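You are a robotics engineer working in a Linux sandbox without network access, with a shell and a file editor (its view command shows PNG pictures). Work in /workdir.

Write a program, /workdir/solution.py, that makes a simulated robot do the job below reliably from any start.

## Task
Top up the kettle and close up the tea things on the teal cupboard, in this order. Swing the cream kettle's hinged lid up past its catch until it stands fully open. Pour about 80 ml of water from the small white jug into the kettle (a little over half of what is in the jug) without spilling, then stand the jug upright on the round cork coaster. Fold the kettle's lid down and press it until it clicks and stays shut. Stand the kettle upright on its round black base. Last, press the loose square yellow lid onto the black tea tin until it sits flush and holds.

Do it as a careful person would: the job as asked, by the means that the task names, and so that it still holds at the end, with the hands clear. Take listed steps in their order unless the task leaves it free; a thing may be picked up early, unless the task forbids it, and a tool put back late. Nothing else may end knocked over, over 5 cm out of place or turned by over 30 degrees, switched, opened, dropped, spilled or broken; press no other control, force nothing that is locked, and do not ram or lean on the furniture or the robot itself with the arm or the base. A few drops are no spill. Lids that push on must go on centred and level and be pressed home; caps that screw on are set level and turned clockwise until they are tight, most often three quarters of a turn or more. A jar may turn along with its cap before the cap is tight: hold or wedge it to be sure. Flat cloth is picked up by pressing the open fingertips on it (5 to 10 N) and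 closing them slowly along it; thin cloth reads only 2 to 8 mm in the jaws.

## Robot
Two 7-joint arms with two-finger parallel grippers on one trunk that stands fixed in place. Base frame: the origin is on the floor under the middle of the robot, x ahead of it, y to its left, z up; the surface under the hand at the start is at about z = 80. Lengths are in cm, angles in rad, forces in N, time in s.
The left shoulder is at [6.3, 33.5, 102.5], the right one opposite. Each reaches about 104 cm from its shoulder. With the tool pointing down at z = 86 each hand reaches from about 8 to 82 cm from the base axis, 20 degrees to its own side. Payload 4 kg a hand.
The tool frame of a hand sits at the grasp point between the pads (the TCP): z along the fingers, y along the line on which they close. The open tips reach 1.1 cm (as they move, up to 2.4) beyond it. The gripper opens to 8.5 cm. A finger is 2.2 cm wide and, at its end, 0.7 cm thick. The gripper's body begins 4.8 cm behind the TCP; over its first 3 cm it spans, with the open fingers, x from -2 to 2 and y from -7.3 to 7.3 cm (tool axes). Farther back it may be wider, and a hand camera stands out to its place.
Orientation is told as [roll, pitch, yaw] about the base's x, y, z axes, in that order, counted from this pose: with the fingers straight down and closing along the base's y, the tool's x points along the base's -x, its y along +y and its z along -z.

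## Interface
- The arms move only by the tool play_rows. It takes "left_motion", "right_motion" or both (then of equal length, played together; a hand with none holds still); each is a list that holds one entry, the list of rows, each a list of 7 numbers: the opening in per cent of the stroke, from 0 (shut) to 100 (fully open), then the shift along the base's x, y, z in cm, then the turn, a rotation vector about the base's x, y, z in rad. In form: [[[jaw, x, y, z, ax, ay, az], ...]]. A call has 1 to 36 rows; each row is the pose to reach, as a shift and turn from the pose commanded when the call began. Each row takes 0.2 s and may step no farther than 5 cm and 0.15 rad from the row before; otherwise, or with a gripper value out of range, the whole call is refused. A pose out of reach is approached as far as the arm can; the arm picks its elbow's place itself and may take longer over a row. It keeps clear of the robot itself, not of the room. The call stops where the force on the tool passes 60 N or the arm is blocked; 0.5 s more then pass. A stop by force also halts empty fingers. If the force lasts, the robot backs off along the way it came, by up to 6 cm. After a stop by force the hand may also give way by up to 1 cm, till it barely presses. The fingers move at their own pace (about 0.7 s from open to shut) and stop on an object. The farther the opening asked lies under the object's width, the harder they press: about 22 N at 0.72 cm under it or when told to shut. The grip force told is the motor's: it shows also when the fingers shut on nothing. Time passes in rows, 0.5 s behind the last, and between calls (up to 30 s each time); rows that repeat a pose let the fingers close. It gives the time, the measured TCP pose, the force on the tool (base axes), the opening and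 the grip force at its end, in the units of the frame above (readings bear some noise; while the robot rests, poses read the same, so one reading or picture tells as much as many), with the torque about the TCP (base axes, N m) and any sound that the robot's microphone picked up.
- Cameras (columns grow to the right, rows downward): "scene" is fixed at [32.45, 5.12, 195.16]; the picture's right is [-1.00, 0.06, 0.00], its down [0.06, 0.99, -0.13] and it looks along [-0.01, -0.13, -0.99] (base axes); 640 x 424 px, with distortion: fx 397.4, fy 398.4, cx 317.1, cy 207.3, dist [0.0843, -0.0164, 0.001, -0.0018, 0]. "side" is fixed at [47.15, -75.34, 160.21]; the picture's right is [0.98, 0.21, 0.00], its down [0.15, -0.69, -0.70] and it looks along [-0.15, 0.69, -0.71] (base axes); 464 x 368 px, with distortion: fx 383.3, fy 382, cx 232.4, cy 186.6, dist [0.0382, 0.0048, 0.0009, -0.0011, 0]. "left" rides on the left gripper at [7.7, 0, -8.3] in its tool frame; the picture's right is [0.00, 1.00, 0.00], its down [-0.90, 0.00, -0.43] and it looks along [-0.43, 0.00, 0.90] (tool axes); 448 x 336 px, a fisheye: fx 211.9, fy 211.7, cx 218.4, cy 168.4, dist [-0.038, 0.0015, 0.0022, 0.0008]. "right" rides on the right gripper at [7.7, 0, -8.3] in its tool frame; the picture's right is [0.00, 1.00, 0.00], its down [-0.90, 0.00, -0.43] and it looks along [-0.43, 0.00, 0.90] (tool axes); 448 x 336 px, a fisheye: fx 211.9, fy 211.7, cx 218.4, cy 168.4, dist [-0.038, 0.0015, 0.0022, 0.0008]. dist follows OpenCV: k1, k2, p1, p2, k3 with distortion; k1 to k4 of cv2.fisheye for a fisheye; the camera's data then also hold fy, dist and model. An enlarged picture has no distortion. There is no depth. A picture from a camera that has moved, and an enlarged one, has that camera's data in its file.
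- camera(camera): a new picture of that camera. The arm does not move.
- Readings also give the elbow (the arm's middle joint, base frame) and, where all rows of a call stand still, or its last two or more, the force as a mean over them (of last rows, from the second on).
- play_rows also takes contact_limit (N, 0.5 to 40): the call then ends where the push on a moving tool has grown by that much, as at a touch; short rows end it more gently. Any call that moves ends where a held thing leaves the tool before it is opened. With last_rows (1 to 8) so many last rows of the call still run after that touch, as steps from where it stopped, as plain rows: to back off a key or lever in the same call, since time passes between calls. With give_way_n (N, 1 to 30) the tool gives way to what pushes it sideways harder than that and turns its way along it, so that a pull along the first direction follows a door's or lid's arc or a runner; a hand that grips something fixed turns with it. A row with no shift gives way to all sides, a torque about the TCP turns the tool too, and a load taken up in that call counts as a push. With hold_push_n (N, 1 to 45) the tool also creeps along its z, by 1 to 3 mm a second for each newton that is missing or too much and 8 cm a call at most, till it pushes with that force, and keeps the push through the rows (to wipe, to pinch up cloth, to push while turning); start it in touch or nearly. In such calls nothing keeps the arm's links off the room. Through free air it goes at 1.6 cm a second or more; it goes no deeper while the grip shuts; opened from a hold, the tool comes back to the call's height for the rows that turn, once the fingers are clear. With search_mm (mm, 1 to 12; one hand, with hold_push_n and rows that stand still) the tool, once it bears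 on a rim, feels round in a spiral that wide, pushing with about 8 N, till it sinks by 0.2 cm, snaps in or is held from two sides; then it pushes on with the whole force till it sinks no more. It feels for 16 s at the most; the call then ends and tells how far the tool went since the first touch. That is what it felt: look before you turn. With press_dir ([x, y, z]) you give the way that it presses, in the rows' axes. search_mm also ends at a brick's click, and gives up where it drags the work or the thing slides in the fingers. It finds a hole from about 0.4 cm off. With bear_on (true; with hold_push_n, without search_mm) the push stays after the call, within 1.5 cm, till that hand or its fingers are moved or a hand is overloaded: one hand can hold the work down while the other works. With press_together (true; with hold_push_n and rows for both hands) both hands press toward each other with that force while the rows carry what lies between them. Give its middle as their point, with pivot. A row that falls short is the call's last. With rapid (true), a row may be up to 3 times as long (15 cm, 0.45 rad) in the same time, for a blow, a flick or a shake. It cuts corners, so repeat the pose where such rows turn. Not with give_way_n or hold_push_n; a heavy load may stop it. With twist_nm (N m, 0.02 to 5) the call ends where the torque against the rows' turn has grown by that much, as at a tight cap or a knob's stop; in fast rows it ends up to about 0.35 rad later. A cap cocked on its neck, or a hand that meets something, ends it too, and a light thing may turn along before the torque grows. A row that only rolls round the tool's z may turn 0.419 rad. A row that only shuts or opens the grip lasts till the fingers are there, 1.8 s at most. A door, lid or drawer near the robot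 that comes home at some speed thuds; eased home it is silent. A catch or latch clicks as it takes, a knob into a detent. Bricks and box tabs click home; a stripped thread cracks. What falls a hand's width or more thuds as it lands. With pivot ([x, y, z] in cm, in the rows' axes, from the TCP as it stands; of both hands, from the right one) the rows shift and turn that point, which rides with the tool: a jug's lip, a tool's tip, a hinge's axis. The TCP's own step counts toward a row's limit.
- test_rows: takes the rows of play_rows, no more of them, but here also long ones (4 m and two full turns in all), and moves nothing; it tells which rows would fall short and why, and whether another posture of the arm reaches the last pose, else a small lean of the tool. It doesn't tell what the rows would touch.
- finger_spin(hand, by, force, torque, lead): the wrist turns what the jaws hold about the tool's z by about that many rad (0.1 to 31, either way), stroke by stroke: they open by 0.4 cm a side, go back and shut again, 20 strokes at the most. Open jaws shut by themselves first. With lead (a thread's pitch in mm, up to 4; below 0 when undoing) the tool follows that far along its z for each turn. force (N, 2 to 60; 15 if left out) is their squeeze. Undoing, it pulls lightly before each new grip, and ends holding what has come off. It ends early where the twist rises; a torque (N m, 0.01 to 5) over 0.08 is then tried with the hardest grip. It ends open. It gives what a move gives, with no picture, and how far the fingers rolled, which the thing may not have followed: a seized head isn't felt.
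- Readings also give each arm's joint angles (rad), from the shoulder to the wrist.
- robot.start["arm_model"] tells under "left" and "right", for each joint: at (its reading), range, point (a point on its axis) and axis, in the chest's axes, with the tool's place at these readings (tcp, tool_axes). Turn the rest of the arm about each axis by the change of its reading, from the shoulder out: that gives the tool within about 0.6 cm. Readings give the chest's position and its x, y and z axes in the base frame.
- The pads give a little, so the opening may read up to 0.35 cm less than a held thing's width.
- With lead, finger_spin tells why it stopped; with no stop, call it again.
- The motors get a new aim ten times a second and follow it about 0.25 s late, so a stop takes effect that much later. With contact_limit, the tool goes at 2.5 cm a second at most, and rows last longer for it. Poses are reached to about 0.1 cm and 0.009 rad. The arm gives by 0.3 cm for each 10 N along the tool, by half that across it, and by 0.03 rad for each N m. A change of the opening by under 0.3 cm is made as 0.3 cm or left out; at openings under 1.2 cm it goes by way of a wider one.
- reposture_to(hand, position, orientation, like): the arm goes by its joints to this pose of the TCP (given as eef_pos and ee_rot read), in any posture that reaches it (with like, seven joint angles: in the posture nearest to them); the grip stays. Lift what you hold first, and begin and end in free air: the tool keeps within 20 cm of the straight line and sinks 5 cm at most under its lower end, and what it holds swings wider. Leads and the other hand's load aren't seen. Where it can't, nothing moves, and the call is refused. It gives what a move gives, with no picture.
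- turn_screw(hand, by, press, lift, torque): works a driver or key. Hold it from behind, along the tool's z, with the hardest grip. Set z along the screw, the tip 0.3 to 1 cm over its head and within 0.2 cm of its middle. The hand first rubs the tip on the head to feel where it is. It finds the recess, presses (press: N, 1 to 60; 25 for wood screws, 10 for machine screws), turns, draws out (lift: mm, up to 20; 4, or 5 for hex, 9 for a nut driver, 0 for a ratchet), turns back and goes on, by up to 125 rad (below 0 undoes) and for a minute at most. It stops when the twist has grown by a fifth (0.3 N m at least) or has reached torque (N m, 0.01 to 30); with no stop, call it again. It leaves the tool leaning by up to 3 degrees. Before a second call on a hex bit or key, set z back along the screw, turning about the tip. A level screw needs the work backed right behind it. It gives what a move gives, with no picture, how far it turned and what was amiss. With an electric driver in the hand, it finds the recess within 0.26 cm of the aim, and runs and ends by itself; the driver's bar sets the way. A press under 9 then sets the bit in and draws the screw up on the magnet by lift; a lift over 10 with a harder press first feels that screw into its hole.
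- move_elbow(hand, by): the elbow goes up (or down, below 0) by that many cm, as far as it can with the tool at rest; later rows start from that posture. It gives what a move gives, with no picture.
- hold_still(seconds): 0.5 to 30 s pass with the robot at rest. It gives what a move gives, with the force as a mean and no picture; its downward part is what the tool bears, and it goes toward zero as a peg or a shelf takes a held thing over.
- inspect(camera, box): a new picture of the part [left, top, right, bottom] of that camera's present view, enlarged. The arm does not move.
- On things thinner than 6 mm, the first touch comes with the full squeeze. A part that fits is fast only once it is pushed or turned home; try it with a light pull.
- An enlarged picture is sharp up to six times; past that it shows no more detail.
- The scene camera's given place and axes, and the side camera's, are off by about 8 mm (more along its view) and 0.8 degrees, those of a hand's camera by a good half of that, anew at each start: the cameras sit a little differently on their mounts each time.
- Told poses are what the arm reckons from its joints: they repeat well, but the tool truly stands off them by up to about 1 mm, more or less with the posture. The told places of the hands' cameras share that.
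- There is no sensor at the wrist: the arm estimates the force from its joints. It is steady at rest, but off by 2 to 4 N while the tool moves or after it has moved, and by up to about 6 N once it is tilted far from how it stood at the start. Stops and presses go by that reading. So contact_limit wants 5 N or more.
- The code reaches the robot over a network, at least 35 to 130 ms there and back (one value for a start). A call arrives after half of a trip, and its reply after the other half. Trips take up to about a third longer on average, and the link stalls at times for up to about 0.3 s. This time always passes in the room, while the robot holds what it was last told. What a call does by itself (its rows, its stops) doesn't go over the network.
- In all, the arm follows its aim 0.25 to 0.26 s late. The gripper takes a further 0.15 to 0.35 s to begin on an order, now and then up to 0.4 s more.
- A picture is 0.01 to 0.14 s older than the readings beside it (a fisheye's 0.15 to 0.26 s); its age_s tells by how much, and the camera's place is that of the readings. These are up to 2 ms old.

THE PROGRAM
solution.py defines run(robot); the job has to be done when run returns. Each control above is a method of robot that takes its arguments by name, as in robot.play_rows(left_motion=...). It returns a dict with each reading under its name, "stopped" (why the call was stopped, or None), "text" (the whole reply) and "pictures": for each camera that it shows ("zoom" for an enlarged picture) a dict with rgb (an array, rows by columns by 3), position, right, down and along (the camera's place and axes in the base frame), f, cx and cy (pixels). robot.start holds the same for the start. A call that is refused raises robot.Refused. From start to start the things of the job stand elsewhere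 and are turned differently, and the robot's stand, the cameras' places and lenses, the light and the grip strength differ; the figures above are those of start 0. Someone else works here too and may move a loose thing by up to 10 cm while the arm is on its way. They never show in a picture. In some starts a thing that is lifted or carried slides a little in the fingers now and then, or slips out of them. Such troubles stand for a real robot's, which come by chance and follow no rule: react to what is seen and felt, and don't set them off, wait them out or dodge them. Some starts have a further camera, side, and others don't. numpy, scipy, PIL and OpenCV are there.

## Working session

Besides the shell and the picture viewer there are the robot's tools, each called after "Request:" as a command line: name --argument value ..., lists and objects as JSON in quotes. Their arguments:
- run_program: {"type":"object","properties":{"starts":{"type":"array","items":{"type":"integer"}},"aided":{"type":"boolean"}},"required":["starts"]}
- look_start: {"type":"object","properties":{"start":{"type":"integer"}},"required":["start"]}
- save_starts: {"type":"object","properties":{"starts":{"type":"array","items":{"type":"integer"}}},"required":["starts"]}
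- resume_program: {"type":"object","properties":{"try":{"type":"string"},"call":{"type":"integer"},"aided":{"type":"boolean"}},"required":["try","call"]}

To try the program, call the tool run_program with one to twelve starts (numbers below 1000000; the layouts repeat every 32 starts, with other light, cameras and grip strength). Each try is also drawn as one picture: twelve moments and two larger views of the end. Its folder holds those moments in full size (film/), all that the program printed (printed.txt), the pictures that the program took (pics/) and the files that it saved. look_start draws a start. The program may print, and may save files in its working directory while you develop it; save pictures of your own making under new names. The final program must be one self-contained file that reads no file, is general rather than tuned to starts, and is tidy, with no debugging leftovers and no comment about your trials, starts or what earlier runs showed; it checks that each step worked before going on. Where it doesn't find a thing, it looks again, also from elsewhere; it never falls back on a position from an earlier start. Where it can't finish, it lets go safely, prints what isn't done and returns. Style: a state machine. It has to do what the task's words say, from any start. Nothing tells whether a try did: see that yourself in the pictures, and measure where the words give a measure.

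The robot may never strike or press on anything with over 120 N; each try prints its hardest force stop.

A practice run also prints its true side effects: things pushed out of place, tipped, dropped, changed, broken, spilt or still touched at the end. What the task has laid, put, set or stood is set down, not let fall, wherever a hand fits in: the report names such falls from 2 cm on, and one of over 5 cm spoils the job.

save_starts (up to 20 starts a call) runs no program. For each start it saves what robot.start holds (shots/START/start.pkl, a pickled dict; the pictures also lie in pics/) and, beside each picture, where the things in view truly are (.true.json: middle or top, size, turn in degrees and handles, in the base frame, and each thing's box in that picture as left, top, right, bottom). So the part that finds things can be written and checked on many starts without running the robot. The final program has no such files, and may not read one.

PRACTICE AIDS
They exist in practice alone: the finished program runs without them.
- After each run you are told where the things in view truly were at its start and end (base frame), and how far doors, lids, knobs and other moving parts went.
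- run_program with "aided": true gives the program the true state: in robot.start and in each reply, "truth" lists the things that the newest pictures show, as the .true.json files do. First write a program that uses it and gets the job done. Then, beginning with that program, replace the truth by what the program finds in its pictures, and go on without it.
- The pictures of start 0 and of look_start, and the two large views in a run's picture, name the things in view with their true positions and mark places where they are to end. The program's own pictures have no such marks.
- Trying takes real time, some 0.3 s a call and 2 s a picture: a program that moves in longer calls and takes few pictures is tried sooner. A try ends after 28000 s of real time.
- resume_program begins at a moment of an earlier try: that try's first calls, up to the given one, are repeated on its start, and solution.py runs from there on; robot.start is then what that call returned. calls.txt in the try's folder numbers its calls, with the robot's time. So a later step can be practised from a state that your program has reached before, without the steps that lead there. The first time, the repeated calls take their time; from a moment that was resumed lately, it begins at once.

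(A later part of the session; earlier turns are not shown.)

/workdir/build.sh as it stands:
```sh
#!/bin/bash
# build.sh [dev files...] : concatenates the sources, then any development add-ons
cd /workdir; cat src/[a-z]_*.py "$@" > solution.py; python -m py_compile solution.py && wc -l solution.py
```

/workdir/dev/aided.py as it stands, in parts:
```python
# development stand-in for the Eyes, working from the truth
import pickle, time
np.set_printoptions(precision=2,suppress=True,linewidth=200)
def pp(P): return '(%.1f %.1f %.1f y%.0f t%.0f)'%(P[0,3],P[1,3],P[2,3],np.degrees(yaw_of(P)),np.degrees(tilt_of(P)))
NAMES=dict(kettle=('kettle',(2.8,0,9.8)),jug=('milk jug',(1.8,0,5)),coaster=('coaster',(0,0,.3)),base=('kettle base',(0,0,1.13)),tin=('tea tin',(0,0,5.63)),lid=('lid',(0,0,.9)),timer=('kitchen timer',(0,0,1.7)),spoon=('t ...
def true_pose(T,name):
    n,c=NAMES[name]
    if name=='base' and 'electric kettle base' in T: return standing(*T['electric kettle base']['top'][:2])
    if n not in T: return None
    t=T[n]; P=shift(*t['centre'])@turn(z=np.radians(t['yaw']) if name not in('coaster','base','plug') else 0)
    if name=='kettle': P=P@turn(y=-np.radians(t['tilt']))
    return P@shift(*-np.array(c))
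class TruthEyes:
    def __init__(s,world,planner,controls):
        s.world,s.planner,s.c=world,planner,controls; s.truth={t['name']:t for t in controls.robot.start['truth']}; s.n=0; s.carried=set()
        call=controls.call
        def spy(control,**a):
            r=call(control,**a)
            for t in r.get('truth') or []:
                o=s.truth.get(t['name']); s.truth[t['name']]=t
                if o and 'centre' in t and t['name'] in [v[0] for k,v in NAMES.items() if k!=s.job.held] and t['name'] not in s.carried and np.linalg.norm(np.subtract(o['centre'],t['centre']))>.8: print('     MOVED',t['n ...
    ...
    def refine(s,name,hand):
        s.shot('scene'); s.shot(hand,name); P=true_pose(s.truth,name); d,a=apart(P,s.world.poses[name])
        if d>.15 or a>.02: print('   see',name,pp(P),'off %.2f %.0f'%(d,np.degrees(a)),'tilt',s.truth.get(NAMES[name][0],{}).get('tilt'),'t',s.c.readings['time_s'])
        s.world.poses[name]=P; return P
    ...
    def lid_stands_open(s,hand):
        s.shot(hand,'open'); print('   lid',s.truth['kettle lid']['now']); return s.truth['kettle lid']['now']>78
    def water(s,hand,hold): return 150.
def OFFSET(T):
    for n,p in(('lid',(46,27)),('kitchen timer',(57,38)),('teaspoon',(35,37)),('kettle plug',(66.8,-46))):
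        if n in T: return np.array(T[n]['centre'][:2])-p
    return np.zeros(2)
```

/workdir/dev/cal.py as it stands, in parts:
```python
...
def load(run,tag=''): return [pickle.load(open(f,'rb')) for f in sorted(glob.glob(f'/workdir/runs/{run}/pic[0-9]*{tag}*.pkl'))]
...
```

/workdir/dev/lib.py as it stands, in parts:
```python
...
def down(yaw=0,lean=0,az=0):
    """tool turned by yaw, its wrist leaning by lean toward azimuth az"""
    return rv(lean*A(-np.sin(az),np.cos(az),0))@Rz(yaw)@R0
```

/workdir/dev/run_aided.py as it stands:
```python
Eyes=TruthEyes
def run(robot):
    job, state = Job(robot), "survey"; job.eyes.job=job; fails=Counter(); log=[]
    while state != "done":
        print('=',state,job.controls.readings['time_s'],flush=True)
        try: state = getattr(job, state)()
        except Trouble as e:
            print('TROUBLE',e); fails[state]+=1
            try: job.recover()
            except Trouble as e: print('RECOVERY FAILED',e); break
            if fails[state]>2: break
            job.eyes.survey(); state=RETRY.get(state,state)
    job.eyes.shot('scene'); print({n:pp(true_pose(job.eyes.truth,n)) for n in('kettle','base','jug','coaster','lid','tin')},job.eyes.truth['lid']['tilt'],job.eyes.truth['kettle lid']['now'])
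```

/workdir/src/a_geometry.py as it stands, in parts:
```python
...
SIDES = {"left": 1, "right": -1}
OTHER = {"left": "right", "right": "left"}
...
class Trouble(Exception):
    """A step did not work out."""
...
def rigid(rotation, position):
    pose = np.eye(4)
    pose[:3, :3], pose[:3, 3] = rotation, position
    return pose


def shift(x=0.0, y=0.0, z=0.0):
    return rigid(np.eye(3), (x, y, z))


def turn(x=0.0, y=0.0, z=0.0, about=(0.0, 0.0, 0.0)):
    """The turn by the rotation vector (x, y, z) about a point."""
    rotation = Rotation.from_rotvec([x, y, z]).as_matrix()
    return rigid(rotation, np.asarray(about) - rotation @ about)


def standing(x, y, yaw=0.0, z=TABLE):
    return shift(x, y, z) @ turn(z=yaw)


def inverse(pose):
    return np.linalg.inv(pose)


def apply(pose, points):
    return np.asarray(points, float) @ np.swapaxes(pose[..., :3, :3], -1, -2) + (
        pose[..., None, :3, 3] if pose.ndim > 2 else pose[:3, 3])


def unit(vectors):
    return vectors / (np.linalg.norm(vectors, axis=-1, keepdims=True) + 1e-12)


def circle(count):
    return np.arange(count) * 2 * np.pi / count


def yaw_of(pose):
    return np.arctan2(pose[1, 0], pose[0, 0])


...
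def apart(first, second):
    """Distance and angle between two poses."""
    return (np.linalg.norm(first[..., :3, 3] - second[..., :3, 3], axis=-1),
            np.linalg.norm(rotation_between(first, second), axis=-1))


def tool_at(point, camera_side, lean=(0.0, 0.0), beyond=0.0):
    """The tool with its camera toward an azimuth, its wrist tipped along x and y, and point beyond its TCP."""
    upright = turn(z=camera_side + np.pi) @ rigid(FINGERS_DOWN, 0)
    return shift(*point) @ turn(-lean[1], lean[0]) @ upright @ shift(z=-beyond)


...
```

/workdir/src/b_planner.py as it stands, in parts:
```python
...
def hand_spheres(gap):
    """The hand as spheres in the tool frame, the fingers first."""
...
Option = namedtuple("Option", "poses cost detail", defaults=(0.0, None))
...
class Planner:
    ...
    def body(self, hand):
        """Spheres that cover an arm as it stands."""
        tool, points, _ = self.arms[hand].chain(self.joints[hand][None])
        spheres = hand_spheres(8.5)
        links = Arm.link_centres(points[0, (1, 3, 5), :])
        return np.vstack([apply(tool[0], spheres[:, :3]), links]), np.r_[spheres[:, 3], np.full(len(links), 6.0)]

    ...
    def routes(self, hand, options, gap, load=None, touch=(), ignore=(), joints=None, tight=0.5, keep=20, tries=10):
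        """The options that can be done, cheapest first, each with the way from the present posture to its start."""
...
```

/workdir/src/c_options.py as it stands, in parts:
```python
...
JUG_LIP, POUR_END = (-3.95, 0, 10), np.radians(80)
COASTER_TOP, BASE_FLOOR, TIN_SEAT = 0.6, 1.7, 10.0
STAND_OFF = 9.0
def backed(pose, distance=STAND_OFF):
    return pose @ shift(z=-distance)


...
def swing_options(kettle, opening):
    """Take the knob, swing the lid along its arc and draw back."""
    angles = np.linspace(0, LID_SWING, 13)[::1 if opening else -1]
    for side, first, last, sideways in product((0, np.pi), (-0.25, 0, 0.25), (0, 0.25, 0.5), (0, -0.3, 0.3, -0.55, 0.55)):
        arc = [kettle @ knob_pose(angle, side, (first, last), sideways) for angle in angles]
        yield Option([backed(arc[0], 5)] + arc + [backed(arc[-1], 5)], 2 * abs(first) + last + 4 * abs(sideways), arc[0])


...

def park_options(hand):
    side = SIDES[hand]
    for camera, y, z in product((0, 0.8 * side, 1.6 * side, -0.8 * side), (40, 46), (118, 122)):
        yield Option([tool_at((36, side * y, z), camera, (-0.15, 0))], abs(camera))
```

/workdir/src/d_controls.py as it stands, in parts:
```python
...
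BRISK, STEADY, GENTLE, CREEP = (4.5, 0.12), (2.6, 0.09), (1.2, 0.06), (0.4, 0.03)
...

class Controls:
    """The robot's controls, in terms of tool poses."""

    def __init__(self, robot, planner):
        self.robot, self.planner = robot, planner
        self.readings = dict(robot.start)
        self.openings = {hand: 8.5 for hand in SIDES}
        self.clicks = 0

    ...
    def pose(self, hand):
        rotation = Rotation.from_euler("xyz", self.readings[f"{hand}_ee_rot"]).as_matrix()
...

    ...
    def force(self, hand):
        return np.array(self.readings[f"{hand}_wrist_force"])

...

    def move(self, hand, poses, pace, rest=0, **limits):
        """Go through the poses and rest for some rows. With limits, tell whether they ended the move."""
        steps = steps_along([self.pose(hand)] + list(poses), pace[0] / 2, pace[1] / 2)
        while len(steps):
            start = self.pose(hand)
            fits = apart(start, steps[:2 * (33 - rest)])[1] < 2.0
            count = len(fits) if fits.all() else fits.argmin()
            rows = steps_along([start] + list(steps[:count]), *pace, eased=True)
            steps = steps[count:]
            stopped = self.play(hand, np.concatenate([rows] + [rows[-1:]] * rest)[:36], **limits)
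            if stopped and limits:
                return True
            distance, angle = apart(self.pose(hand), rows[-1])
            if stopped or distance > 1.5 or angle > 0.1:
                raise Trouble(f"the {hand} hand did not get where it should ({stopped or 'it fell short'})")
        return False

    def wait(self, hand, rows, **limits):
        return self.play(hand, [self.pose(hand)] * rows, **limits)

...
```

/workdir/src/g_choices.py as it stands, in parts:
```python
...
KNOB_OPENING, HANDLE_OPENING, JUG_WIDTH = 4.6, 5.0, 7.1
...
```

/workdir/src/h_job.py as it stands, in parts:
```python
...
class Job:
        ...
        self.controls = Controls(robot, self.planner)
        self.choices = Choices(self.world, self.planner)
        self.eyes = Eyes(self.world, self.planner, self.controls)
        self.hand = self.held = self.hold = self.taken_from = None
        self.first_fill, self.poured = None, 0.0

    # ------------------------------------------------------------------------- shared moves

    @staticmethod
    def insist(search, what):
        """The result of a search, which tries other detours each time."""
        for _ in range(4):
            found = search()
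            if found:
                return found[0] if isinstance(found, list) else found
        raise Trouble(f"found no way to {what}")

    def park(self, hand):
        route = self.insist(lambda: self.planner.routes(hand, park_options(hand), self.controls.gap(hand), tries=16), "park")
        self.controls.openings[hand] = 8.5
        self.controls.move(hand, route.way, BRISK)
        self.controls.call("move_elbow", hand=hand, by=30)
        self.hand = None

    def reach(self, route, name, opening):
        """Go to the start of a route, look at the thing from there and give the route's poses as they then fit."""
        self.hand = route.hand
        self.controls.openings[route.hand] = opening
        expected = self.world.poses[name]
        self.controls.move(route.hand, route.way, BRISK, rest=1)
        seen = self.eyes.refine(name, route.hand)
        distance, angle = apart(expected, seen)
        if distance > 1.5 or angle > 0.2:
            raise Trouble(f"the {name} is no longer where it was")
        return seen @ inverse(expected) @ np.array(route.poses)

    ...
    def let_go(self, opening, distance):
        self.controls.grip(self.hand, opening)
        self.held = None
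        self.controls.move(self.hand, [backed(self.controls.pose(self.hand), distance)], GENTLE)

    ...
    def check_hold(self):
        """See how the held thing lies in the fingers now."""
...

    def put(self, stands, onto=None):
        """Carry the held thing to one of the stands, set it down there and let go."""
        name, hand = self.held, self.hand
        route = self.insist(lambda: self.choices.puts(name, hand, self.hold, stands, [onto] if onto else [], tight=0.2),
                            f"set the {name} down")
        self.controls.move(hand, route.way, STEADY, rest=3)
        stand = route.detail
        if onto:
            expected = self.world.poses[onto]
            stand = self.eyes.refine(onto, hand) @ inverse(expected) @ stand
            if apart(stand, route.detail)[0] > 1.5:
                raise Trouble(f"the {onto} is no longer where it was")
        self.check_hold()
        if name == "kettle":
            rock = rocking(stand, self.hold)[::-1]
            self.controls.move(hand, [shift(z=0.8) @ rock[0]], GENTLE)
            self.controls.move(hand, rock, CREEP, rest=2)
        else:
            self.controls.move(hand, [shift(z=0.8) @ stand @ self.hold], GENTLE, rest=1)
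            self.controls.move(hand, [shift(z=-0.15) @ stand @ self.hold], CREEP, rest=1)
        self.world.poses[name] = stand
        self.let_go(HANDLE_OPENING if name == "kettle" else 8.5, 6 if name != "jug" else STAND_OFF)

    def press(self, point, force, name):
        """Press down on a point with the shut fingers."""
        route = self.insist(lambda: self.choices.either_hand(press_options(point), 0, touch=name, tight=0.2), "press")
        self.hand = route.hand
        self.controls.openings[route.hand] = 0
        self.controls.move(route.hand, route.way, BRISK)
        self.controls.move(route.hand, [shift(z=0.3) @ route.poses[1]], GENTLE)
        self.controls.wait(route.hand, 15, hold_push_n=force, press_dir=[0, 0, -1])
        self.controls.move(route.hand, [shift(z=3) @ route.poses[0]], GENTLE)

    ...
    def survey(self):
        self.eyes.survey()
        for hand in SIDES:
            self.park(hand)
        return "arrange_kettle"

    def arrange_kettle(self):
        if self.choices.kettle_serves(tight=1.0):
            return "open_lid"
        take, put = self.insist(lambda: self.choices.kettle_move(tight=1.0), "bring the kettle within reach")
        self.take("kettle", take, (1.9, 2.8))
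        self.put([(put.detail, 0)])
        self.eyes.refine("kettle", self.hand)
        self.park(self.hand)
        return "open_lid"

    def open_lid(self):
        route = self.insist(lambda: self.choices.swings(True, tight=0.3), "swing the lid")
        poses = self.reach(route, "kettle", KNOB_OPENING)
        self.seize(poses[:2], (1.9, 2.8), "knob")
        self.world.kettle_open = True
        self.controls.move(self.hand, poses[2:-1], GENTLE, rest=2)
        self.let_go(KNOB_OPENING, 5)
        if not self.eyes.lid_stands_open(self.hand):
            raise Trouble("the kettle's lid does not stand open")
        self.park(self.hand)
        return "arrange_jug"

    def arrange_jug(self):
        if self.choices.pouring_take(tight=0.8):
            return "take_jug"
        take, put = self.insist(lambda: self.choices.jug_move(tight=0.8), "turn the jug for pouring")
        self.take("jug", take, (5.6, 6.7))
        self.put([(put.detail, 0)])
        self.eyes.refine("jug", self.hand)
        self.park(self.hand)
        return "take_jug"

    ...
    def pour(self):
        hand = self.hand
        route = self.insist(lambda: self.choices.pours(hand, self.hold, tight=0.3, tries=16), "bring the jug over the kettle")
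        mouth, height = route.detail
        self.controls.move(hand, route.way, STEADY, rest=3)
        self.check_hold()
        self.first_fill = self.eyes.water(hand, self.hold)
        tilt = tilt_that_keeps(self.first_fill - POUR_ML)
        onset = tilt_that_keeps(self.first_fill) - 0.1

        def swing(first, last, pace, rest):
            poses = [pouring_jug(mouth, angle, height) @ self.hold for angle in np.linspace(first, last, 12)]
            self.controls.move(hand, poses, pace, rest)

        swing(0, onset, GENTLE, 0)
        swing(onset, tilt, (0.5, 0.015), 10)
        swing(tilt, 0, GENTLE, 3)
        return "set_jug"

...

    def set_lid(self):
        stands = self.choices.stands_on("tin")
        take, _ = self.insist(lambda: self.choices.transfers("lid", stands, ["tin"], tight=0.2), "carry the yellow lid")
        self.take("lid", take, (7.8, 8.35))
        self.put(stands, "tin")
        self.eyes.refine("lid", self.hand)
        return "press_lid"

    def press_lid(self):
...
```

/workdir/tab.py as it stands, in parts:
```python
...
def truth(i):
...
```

```bash
cd /workdir; python - <<'E'
s=open('src/c_options.py').read()
s=s.replace("product((0, np.pi), (-0.25, 0, 0.25), (0, 0.25, 0.5), (0, -0.3, 0.3, -0.55, 0.55)):","product((0, np.pi), (-0.25, 0, 0.25), (-0.2, 0, 0.25, 0.5), (0, -0.25, 0.25)):")
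s=s.replace("2 * abs(first) + last + 4 * abs(sideways), arc[0])","2 * abs(first) + abs(last) + 6 * abs(sideways))")
a=s.index("def park_options")
s=s[:a]+'''def look_options(point, distance, slants):
    """Have a point in front of the camera and clear of the fingers, seen at one of the slants from straight above."""
    for (slant, cost), toward, side in product(slants, circle(8), circle(8)):
        if slant or not toward:
            sight = tool_at(point, side, slant * np.array([np.cos(toward), np.sin(toward)]))
            for off in (0.0, 0.2):
                yield Option([sight @ shift(z=-distance) @ turn(y=off) @ shift(-7.7, 0, 8.4)], cost + off)


def overview_options(hand, outward):
    """High over the cupboard, the camera on the far side and looking down."""
    for x, camera in product((38, 34), (0, -0.4, 0.4)):
        yield Option([tool_at((x, SIDES[hand] * outward, 116), camera, (-0.55, 0))], abs(camera) + (38 - x) / 8)


'''
open('src/c_options.py','w').write(s)

s=open('src/d_controls.py').read()
s=s.replace('''    def move(self, hand, poses, pace, rest=0, **limits):''','''    def move(self, hand, poses, pace, rest=0, slack=1.5, **limits):''')
s=s.replace("if stopped or distance > 1.5 or angle > 0.1:","if stopped or distance > slack or angle > slack / 15:")
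s=s.replace('''    def wait(self''','''    def travel(self, hand, options, pace=BRISK):
        """Take the empty hand to the best of the options."""
        gap = max(self.gap(hand), self.openings[hand])
        options = list(options)
        route = insist(lambda: self.planner.routes(hand, options, gap, tries=16), f"move the {hand} hand on")
        self.move(hand, route.way, pace, rest=2)

    def park(self, hand):
        """Take the hand out of the way, to where its camera has an overview, and raise the elbow."""
        self.travel(hand, overview_options(hand, 42))
        self.openings[hand] = 8.5
        self.call("move_elbow", hand=hand, by=25)
        self.wait(hand, 3)

    def wait(self''')
s=s.replace('''class Controls:''','''def insist(search, what):
    """The best result of a search for routes, which tries other detours each time."""
    for _ in range(4):
        found = search()
        if found:
            return found[0] if isinstance(found, list) else found
    raise Trouble(f"found no way to {what}")


class Controls:''')
open('src/d_controls.py','w').write(s)
E
cat > src/f_eyes.py <<'E'
# ----------------------------------------------------------------------------- looking

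# For each thing: the point to look at, the radius round it that has to be seen, and from how far.
SIGHTS = {"kettle": ((2.5, 0, 18), 13.5, 28), "jug": ((1.8, 0, 7), 7.5, 23), "coaster": ((0, 0, 0.6), 7, 25),
          "base": ((0, 0, 2), 11, 28), "tin": ((0, 0, 11), 6.5, 19), "lid": ((0, 0, 1.5), 7, 20)}
FROM_ABOVE, ASLANT = ((0, 0), (0.2, 0.6), (0.4, 1.8), (0.6, 4)), ((0.65, 0), (0.5, 1))


class Eyes:
    """Finds and measures the things with the hands' cameras."""

    def __init__(self, world, planner, controls):
        self.world, self.planner, self.controls = world, planner, controls
        self.mounts = {hand: CAMERA_MOUNT for hand in SIDES}
        self.lenses = {}

    def view(self, hand, picture):
        spheres = hand_spheres(self.controls.gap(hand))[:10]
        centres, radii = self.planner.body(OTHER[hand])
        tool = self.controls.pose(hand)
        blockers = np.vstack([np.c_[apply(tool, spheres[:, :3]), spheres[:, 3] * 1.25], np.c_[centres, radii]])
        return View(picture, tool @ self.mounts[hand], blockers)

    def picture(self, hand):
        self.lenses[hand] = self.controls.call("camera", camera=hand)["pictures"][hand]
        return self.view(hand, self.lenses[hand])

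    def enlarge(self, hand, box):
        return self.view(hand, self.controls.call("inspect", camera=hand, box=[int(edge) for edge in box])["pictures"]["zoom"])

    def close_up(self, hand, point, radius):
        """An enlarged picture of a ball round a point."""
        whole = self.view(hand, self.lenses[hand])
        sight = apply(inverse(whole.pose), point)
        reach = whole.focal * np.arcsin(min(0.9, radius / np.linalg.norm(sight))) * 1.08
        middle, size = whole.project(np.asarray(point)), np.array(whole.rgb.shape[1::-1])
        low = np.clip(middle - reach, 0, size - 40)
        return self.enlarge(hand, np.r_[low, np.clip(middle + reach, low + 40, size)])

    def calibrate(self, hand):
        """Find how the camera sits on its mount from where it sees the pads of the open fingers."""
        views = [self.enlarge(hand, box) for box in PAD_BOXES]
        self.mounts[hand] = fit_mount(views, self.controls.pose(hand), self.mounts[hand])

    def survey(self):
        """Look over the whole top from four places and note where everything stands. The hands end parked."""
        views = []
        for hand in SIDES:
            self.controls.park(hand)
        for hand in SIDES:
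            if hand not in self.lenses:
                self.calibrate(hand)
            self.controls.travel(hand, overview_options(hand, 10))
            views.append(self.picture(hand))
            self.controls.park(hand)
            views.append(self.picture(hand))
        self.take_stock(views)

    def confirm(self, name, hand):
        """Measure a thing from where the hand is."""
        point, radius, _ = SIGHTS[name]
        view = self.close_up(hand, apply(self.world.poses[name], point), radius)
        self.world.poses[name] = self.measure(name, view, self.world.poses[name])
        return self.world.poses[name]

    def study(self, name, hand=None, slants=FROM_ABOVE):
        """Go where a thing is seen well and measure it. Gives the hand that looked."""
        point, _, distance = SIGHTS[name]
        options = list(look_options(apply(self.world.poses[name], point), distance, slants))
        hands = [hand] if hand else SIDES
        route = insist(lambda: sorted((route for hand in hands for route in self.planner.routes(hand, options, 8.5, tight=1.5, keep=40, tries=5)),
                                      key=lambda route: route.cost), f"look at the {name}")
        self.controls.openings[route.hand] = 8.5
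        self.controls.move(route.hand, route.way, BRISK, rest=2)
        self.confirm(name, route.hand)
        return route.hand

    def hold_on(self, name, hand, hold):
        """The tool's pose in the frame of the thing that it holds."""
        tool = self.controls.pose(hand)
        point, radius = HELD_SIGHTS[name]
        view = self.close_up(hand, apply(tool @ inverse(hold), point), radius)
        return inverse(self.measure(name, view, tool @ inverse(hold), held=True)) @ tool


HELD_SIGHTS = {"kettle": ((2, 0, 20), 10), "jug": ((0, 0, 8.5), 5.5), "lid": ((0, 0, 1.5), 6)}


E
cat > src/e_vision.py <<'E'
# ----------------------------------------------------------------------------- pictures

CAMERA_MOUNT = rigid(np.array([[0, 1, 0], [-0.9024, 0, -0.4309], [-0.4309, 0, 0.9024]]).T, (7.7, 0, -8.4))
PAD_BOXES = ((90, 180, 170, 290), (265, 180, 345, 290))


class View:
    """A picture with the pose of its camera and the spheres of the robot that hide things in it."""

    def __init__(self, picture, pose, blockers):
        self.rgb, self.pose, self.blockers = picture["rgb"], pose, blockers
        self.focal, self.centre = picture["f"], np.array([picture["cx"], picture["cy"]])
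        self.fisheye = picture.get("dist")

    def project(self, points):
        local = (points - self.pose[:3, 3]) @ self.pose[:3, :3]
        if self.fisheye is None:
            return local[..., :2] / np.maximum(local[..., 2:], 1e-3) * self.focal + self.centre
        angle = np.arctan2(np.linalg.norm(local[..., :2], axis=-1), local[..., 2])[..., None]
        bent = angle * np.polyval(np.r_[self.fisheye[::-1], 1], angle ** 2)
        return unit(local[..., :2]) * bent * self.focal + self.centre


E
python - <<'E'
s=open('/workdir/src/h_job.py').read()
a=s.index("    @staticmethod\n    def insist"); b=s.index("    def reach(")
s=s[:a]+'''    def park(self):
        self.controls.park(self.hand)
        self.hand = None

    def study(self, name, slants=FROM_ABOVE):
        """Measure a thing closely, with the hand that is at work if it can get a view."""
        if self.hand:
            try:
                self.eyes.study(name, self.hand, slants)
                return
            except Trouble:
                self.park()
        self.hand = self.eyes.study(name, None, slants)

'''+s[b:]
s=s.replace("self.insist(","insist(").replace("self.park(self.hand)","self.park()").replace("self.park(hand)","self.park()")
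s=s.replace("seen = self.eyes.refine(name, route.hand)","seen = self.eyes.confirm(name, route.hand)")
s=s.replace("backed(self.controls.pose(self.hand), distance)], GENTLE)","backed(self.controls.pose(self.hand), distance)], GENTLE, slack=4)")
s=s.replace('''        if onto:
            expected = self.world.poses[onto]
            stand = self.eyes.refine(onto, hand) @ inverse(expected) @ stand''','''        if onto == "tin":
            expected = self.world.poses[onto]
            stand = self.eyes.confirm(onto, hand) @ inverse(expected) @ stand''')
s=s.replace('''            self.controls.move(hand, rock, CREEP, rest=2)
''','''            self.controls.move(hand, rock[:-1], CREEP, rest=2)
            self.controls.move(hand, [shift(z=-0.2) @ rock[-1]], (0.12, 0.01), contact_limit=9)
            print("   down: F", self.controls.force(hand), apart(self.controls.pose(hand), rock[-1]))
''')
s=s.replace("self.controls.move(route.hand, [shift(z=3) @ route.poses[0]], GENTLE)","self.controls.move(route.hand, [shift(z=2) @ route.poses[0]], GENTLE, slack=4)")
s=s.replace('''        self.eyes.survey()
        for hand in SIDES:
            self.park()
''','''        self.eyes.survey()
        self.study("kettle")
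        self.park()
''')
s=s.replace('''        self.eyes.refine("kettle", self.hand)
        self.park()
        return "open_lid"''','''        self.study("kettle")
        self.park()
        return "open_lid"''')
s=s.replace('''        if not self.eyes.lid_stands_open(self.hand):
            raise Trouble("the kettle's lid does not stand open")
''','''        self.study("kettle")
''')
s=s.replace('''    def arrange_jug(self):
''','''    def arrange_jug(self):
        self.study("jug")
        self.study("coaster")
        self.park()
''')
s=s.replace('self.eyes.refine("jug", self.hand)','self.study("jug")')
s=s.replace('''        self.let_go(KNOB_OPENING, 5)
        self.park()
        return "move_kettle"

    def move_kettle(self):
''','''        self.let_go(KNOB_OPENING, 5)
        self.study("kettle")
        return "move_kettle"

    def move_kettle(self):
        self.study("base")
        self.park()
''')
s=s.replace('''        self.eyes.refine("kettle", self.hand)
        self.eyes.refine("base", self.hand)
        self.park()
        if apart(self.world.poses["kettle"], self.world.poses["base"] @ shift(z=BASE_FLOOR))[0] > 0.6:''','''        self.study("kettle", ASLANT)
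        self.eyes.confirm("base", self.hand)
        self.park()
        print("   seat", pp(self.world.poses["kettle"]), pp(self.world.poses["base"]))
        if np.linalg.norm(self.world.poses["kettle"][:2, 3] - self.world.poses["base"][:2, 3]) > 0.7:''')
s=s.replace('''    def set_lid(self):
''','''    def set_lid(self):
        self.study("lid")
        self.study("tin")
        self.park()
''')
s=s.replace('''        self.eyes.refine("lid", self.hand)
        return "press_lid"''','''        self.eyes.confirm("lid", self.hand)
        print("   lid", pp(self.world.poses["lid"]), pp(self.world.poses["tin"]))
        self.park()
        return "press_lid"''')
s=s.replace('''        self.eyes.refine("lid", self.hand)
        self.park()
        return "done"''','''        self.study("lid", ASLANT)
        self.park()
        return "done"''')
s=s.replace('''        self.first_fill = self.eyes.water(hand, self.hold)
''','''        self.first_fill = 150.0
''').replace('''        swing(tilt, 0, GENTLE, 3)
''','''        swing(tilt, 0, GENTLE, 8)
        self.check_hold()
''')
open('/workdir/src/h_job.py','w').write(s)

s=open('/workdir/dev/aided.py').read()
a=s.index("class TruthEyes"); b=s.index("def OFFSET")
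s=s[:a]+'''def fit_mount(views,tool,mount): return mount
class TruthEyes(Eyes):
    def __init__(s,world,planner,controls):
        super().__init__(world,planner,controls); s.c=controls; s.truth={t['name']:t for t in controls.robot.start['truth']}; s.n=0; s.carried=set(); s.off=OFFSET(s.truth)
        call=controls.call
        def spy(control,**a):
            r=call(control,**a)
            for t in r.get('truth') or []:
                o=s.truth.get(t['name']); s.truth[t['name']]=t
                if o and 'centre' in t and t['name'] in [v[0] for k,v in NAMES.items() if k!=s.job.held] and t['name'] not in s.carried and np.linalg.norm(np.subtract(o['centre'],t['centre']))>.8: print('     MOVED',t['name'],o['centre'],o.get('yaw'),t['centre'],t.get('yaw'),'t',s.c.readings['time_s'])
                s.carried.discard(t['name'])
            if s.job.held: s.carried.add(NAMES[s.job.held][0])
            for l in r['text'].split('\\n'):
                if control!='move_elbow' and not l.startswith(('left_','right_','chest','time_s','truth')) and 'joints allow' not in l and 'so far' not in l and control not in('camera','inspect') and l.strip(): print('     ~',l[:150])
            if control in('camera','inspect'): s.pic=(a['camera'],list(r['pictures'].values())[0])
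            return r
        controls.call=spy
    def keep(s,tag,**more):
        cam,p=s.pic
        pickle.dump(dict(cam=cam,pic=p,tag=tag,tools={h:s.c.pose(h) for h in SIDES},gap={h:s.c.gap(h) for h in SIDES},joints=dict(s.planner.joints),truth=dict(s.truth),poses=dict(s.world.poses),open=s.world.kettle_open,state=s.job.state,**more),open('pic%03d_%s.pkl'%(s.n,tag),'wb')); s.n+=1
    def shot(s,cam,tag=None):
        s.c.call('camera',camera=cam)
        if tag: s.keep(tag)
    def picture(s,hand):
        v=super().picture(hand); s.keep('survey'); return v
    def calibrate(s,hand):
        for box in PAD_BOXES: s.enlarge(hand,box); s.keep('finger')
    def take_stock(s,views):
        s.shot('scene','scene'); o=s.off; s.world.wall=68.1+o[0]
        s.world.poses.update(timer=standing(57+o[0],38+o[1]),spoon=standing(35+o[0],37+o[1]),plug=standing(68.3+o[0],-46+o[1],0,98))
        for n in NAMES:
            P=true_pose(s.truth,n)
            if P is not None and n!='plug': s.world.poses[n]=P
    def measure(s,name,view,guess,held=False):
        kind=sys._getframe(2).f_code.co_name; s.keep(('held' if held else kind)+'_'+name,guess=guess)
        P=true_pose(s.truth,name); c=NAMES[name][1]; d=apply(P,c)-apply(guess,c); a=np.degrees(yaw_of(inverse(guess)@P))
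        if np.linalg.norm(d)>.25 or abs(a)>2: print('   held' if held else '   see',name,'off',d,'yaw %.0f'%a,'tilt',s.truth.get(NAMES[name][0],{}).get('tilt'),'t',s.c.readings['time_s'])
        return P
'''+s[b:]
s=s.replace("import pickle, time","import pickle, time, sys")
open('/workdir/dev/aided.py','w').write(s)
s=open('/workdir/dev/run_aided.py').read()
s=s.replace("print('=',state,job.controls.readings['time_s'],flush=True)","job.state=state; log.append('%s@%.0f'%(state,job.controls.readings['time_s']))").replace("print('TROUBLE',e)","print('TROUBLE in',state,job.controls.readings['time_s'],e)").replace("job.eyes.shot('scene'); print(","job.eyes.shot('scene'); open('log.txt','w').write(' '.join(log)); print(state,")
open('/workdir/dev/run_aided.py','w').write(s)
E
sed -i 's/TIN_SEAT = 0.6, 1.7, 10.0/TIN_SEAT = 0.6, 1.7, 10.1/' src/c_options.py; grep -n "lid" runs/017_start14/printed.txt | head -3; python - <<'E'
import pickle,glob
for f in sorted(glob.glob('/workdir/runs/017_start14/pic0*lid*.pkl')): print(f[-16:],pickle.load(open(f,'rb'))['truth']['lid'])
E
./build.sh dev/aided.py dev/run_aided.py
```

```text
6:= open_lid 78.6
7:   lid 82.0
15:= close_lid 167.7
4/pic019_lid.pkl {'name': 'lid', 'centre': [46.0, 27.0, 80.9], 'size': [8.2, 8.2, 1.8], 'yaw': 0.0, 'tilt': 0, 'foot_top_z': [80.0, 81.8]}
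c020_heldlid.pkl {'name': 'lid', 'centre': [46.0, 27.0, 83.9], 'size': [8.2, 8.2, 1.8], 'yaw': 0.0, 'tilt': 0, 'foot_top_z': [82.9, 84.8]}
c022_heldlid.pkl {'name': 'lid', 'centre': [62.9, 19.0, 93.8], 'size': [8.2, 8.2, 1.8], 'yaw': -105.0, 'tilt': 0, 'foot_top_z': [92.9, 94.8]}
4/pic023_lid.pkl {'name': 'lid', 'centre': [62.9, 19.0, 90.8], 'size': [8.2, 8.2, 1.8], 'yaw': -105.0, 'tilt': 0, 'foot_top_z': [89.9, 91.7]}
1160 solution.py
```

Request:
run_program --starts '[35,41]' --aided true

```text
start 35: the program ran to its end; ended at 593 s after 270 calls; force stops 0; side effects: none; picture: runs/020_start35/film.png
truly, at the start (base frame, cm): kettle lid middle [50.3, -11.1, 99.9], turned to -0.0 degrees (shut 0.0, open 82.0); milk jug middle [39.9, 7.8, 85.0], turned -29.0 degrees; kettle middle [47.6, -10.2, 89.8], turned 163.0 degrees; coaster middle [33.2, 24.9, 80.3], turned -170.0 degrees; electric kettle base top [58.4, -33.6, 81.9], turned 179.0 degrees; tea tin middle [54.8, 8.2, 85.6], turned -97.0 degrees; kettle switch middle [48.1, -0.2, 82.2], turned to -0.0 degrees (shut 0.0, open 14.0); lid middle [46.0, 27.0, 80.9], turned 0.0 degrees
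truly, at the end (base frame, cm): kettle lid middle [59.6, -32.0, 102.0], turned to -0.0 degrees (shut 0.0, open 82.0); milk jug middle [32.2, 26.9, 85.6], turned 123.0 degrees; kettle middle [59.1, -35.3, 92.0], turned -90.0 degrees; coaster middle [33.2, 24.9, 80.3], turned -170.0 degrees; electric kettle base top [58.7, -32.8, 81.8], turned 179.0 degrees; tea tin middle [54.8, 8.2, 85.6], turned -97.0 degrees; kettle switch middle [49.2, -38.0, 85.0], turned to 0.0 degrees (shut 0.0, open 14.0); kettle plug middle [66.8, -46.0, 98.0], turned -90.0 degrees; teaspoon middle [35.0, 37.0, 80.7], turned 10.0 degrees; dial middle [57.0, 38.0, 84.8], turned to 0.0 degrees (shut 0.0, open 355.0); kettle cord middle [59.0, -40.9, 85.3]; kitchen timer middle [57.0, 38.0, 81.7], turned -90.0 degrees; teapot middle [39.6, 75.0, 91.9], turned 0.0 degrees; kettle base middle [58.7, -32.8, 81.3], turned 89.0 degrees
truly, parts that move: kettle lid turns from 0 (shut) to 82 (open) degrees: -0 at the start, -0 to 82 on the way, -0 at the end; kettle switch turns from 0 (shut) to 14 (open) degrees: -0 at the start, -0 to -0 on the way, 0 at the end; dial turns from 0 (shut) to 355 (open) degrees: 0 at the start, 0 to 0 on the way, 0 at the end; left tea cupboard door turns from 0 (shut) to 108 (open) degrees: 0 at the start, 0 to 0 on the way, 0 at the end
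   held kettle off [ 0.29 -0.05  0.01] yaw -0 tilt 29 t 78.1
   down: F [-2.1  1.8 -1.5] (np.float64(0.05448222333104534), np.float64(0.013133404134534551))
   held jug off [-0.08  0.04 -0.39] yaw -2 tilt 2 t 209.3
   held jug off [ 0.01  0.09 -0.4 ] yaw 2 tilt 4 t 253.4
   see jug off [-0.1   0.44  0.  ] yaw 3 tilt 0 t 291.9
     ~ heard: click
   held kettle off [-0.21  0.32 -0.  ] yaw -0 tilt 28 t 354.4
     ~ stopped in row 14 (right hand): the force on the tool changed by as much as was asked; the commanded pose now lies on the row's line, as far along as 
   down: F [ 3.2 -0.3 -6.4] (np.float64(1.296263681811756), np.float64(0.04230701923091653))
   see kettle off [0.8 0.  0.5] yaw 0 tilt 4 t 378.3
   see base off [0.3 0.2 0. ] yaw 0 tilt 1 t 378.3
   seat (59.2 -34.3 82.0 y-90 t4) (58.7 -33.4 80.0 y0 t0)
TROUBLE in move_kettle 384.9 the kettle does not sit in its base
     ~ stopped in row 16 (right hand): the held thing left the tool; the commanded pose is now the measured one
TROUBLE in move_kettle 434.1 the thing slipped out of the fingers
   held kettle off [-0.19  0.15 -0.17] yaw -0 tilt 30 t 495.8
     ~ stopped in row 14 (right hand): the force on the tool changed by as much as was asked; the commanded pose now lies on the row's line, as far along as 
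   down: F [-0.2  0.7 -3.6] (np.float64(1.1577101310946456), np.float64(0.0489468691816745))
   see kettle off [0.1 0.3 0.5] yaw 0 tilt 4 t 518.1
   see base off [-0.3  0.   0. ] yaw 0 tilt 1 t 518.1
   seat (59.1 -33.2 82.0 y-90 t4) (58.7 -32.8 80.0 y0 t0)
   lid (54.8 8.2 89.9 y-7 t0) (54.8 8.2 80.0 y-97 t0)
     ~ heard: snap
done {'kettle': '(59.1 -33.2 82.0 y-90 t4)', 'base': '(58.7 -32.8 80.0 y0 t0)', 'jug': '(33.2 25.4 80.6 y123 t0)', 'coaster': '(33.2 24.9 80.0 y0 t0)', 'lid': '(54.8 8.2 89.8 y-7 t0)', 'tin': '(54.8 8.2 80.0 y-97 t0)'} 0 -0.0

start 41: the program ran to its end; ended at 442 s after 187 calls; force stops 0; side effects: none; picture: runs/020_start41/film.png
truly, at the start (base frame, cm): kettle lid middle [64.3, -14.9, 99.9], turned to -0.0 degrees (shut 0.0, open 82.0); milk jug middle [41.4, 4.5, 85.0], turned 107.0 degrees; kettle middle [61.8, -16.1, 89.8], turned -154.0 degrees; coaster middle [36.9, 20.9, 80.3], turned -166.0 degrees; electric kettle base top [62.1, -46.7, 81.7], turned -33.0 degrees; tea tin middle [62.5, 1.8, 85.6], turned -19.0 degrees; lid middle [51.0, 22.0, 80.9], turned 0.0 degrees; kettle switch middle [55.4, -8.5, 82.2], turned to -0.0 degrees (shut 0.0, open 14.0)
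truly, at the end (base frame, cm): kettle lid middle [62.1, -46.8, 101.5], turned to -0.0 degrees (shut 0.0, open 82.0); milk jug middle [35.8, 22.9, 85.6], turned 126.0 degrees; kettle middle [62.1, -49.6, 91.4], turned -90.0 degrees; coaster middle [36.9, 20.9, 80.3], turned -166.0 degrees; electric kettle base top [62.1, -46.7, 81.7], turned -33.0 degrees; tea tin middle [62.5, 1.8, 85.6], turned -19.0 degrees; kettle switch middle [52.5, -52.1, 83.8], turned to 0.0 degrees (shut 0.0, open 14.0); teaspoon middle [40.0, 32.0, 80.7], turned 10.0 degrees; teapot middle [44.6, 70.0, 91.9], turned 0.0 degrees; kettle plug middle [71.8, -51.0, 98.0], turned -90.0 degrees; dial middle [62.0, 33.0, 84.8], turned to 0.0 degrees (shut 0.0, open 355.0); kitchen timer middle [62.0, 33.0, 81.7], turned -90.0 degrees; kettle base middle [62.1, -46.7, 81.1], turned -123.0 degrees
truly, parts that move: kettle lid turns from 0 (shut) to 82 (open) degrees: -0 at the start, -0 to 82 on the way, -0 at the end; kettle switch turns from 0 (shut) to 14 (open) degrees: -0 at the start, -0 to -0 on the way, 0 at the end; dial turns from 0 (shut) to 355 (open) degrees: 0 at the start, 0 to 0 on the way, 0 at the end; left tea cupboard door turns from 0 (shut) to 108 (open) degrees: 0 at the start, 0 to 0 on the way, 0 at the end
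   held kettle off [0.51 0.2  0.02] yaw -0 tilt 27 t 73.1
   down: F [ 1.1  2.9 -1.3] (np.float64(0.07113986080204085), np.float64(0.014647211028727725))
   held jug off [ 0.13  0.22 -0.4 ] yaw 3 tilt 6 t 260.9
   see jug off [-0.2   0.44  0.  ] yaw 6 tilt 0 t 273.6
     ~ heard: click
   held kettle off [ 0.1  -0.25 -0.02] yaw 0 tilt 31 t 338.1
   held kettle off [ 0.05 -0.35 -0.09] yaw -0 tilt 32 t 342.7
   down: F [-0.9 -3.7 -3.1] (np.float64(0.1526256797416038), np.float64(0.007157807386475109))
   seat (62.1 -46.8 81.6 y-90 t0) (62.1 -46.7 80.0 y0 t0)
   lid (62.5 1.8 89.9 y-19 t0) (62.5 1.8 80.0 y-19 t0)
     ~ heard: snap
done {'kettle': '(62.1 -46.8 81.6 y-90 t0)', 'base': '(62.1 -46.7 80.0 y0 t0)', 'jug': '(36.9 21.4 80.6 y126 t0)', 'coaster': '(36.9 20.9 80.0 y0 t0)', 'lid': '(62.5 1.8 89.8 y-19 t0)', 'tin': '(62.5 1.8 80.0 y-19 t0)'} 0 -0.0
```

```bash
cd /workdir && ls && cat build.sh && wc -l src/*.py dev/*.py && ls runs | tail -30
```

```text
__pycache__
build.sh
dev
grid.py
last.sh
mont.py
pics
runs
shots
solution.py
src
start0
t.py
tab.py
v
#!/bin/bash
# build.sh [dev files...] : concatenates the sources, then any development add-ons
cd /workdir; cat src/[a-z]_*.py "$@" > solution.py; python -m py_compile solution.py && wc -l solution.py
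  106 src/a_geometry.py
  235 src/b_planner.py
  109 src/c_options.py
  100 src/d_controls.py
   23 src/e_vision.py
   24 src/e_water.py
   88 src/f_eyes.py
  146 src/g_choices.py
  262 src/h_job.py
   54 dev/aided.py
   37 dev/cal.py
   12 dev/cord.py
   21 dev/dbg1.py
   15 dev/dbg2.py
   14 dev/dbg3.py
   41 dev/fit.py
   21 dev/ikfit.py
  110 dev/lib.py
   18 dev/meas.py
   45 dev/plan_test.py
   12 dev/plan_test2.py
   26 dev/plan_test3.py
   20 dev/prof.py
   13 dev/run_aided.py
   12 dev/show.py
   13 dev/x1.py
   12 dev/x2.py
   10 dev/x3.py
 1599 total
012_start10
012_start14
012_start19
012_start2
012_start21
012_start22
012_start24
012_start3
012_start4
012_start5
012_start8
013_start0
014_start0
014_start1
015_start14
015_start16
016_start16
017_start14
017_start16
017_start25
017_start3
018_start10
018_start16
018_start17
018_start18
018_start3
018_start8
019_start25
020_start35
020_start41
```

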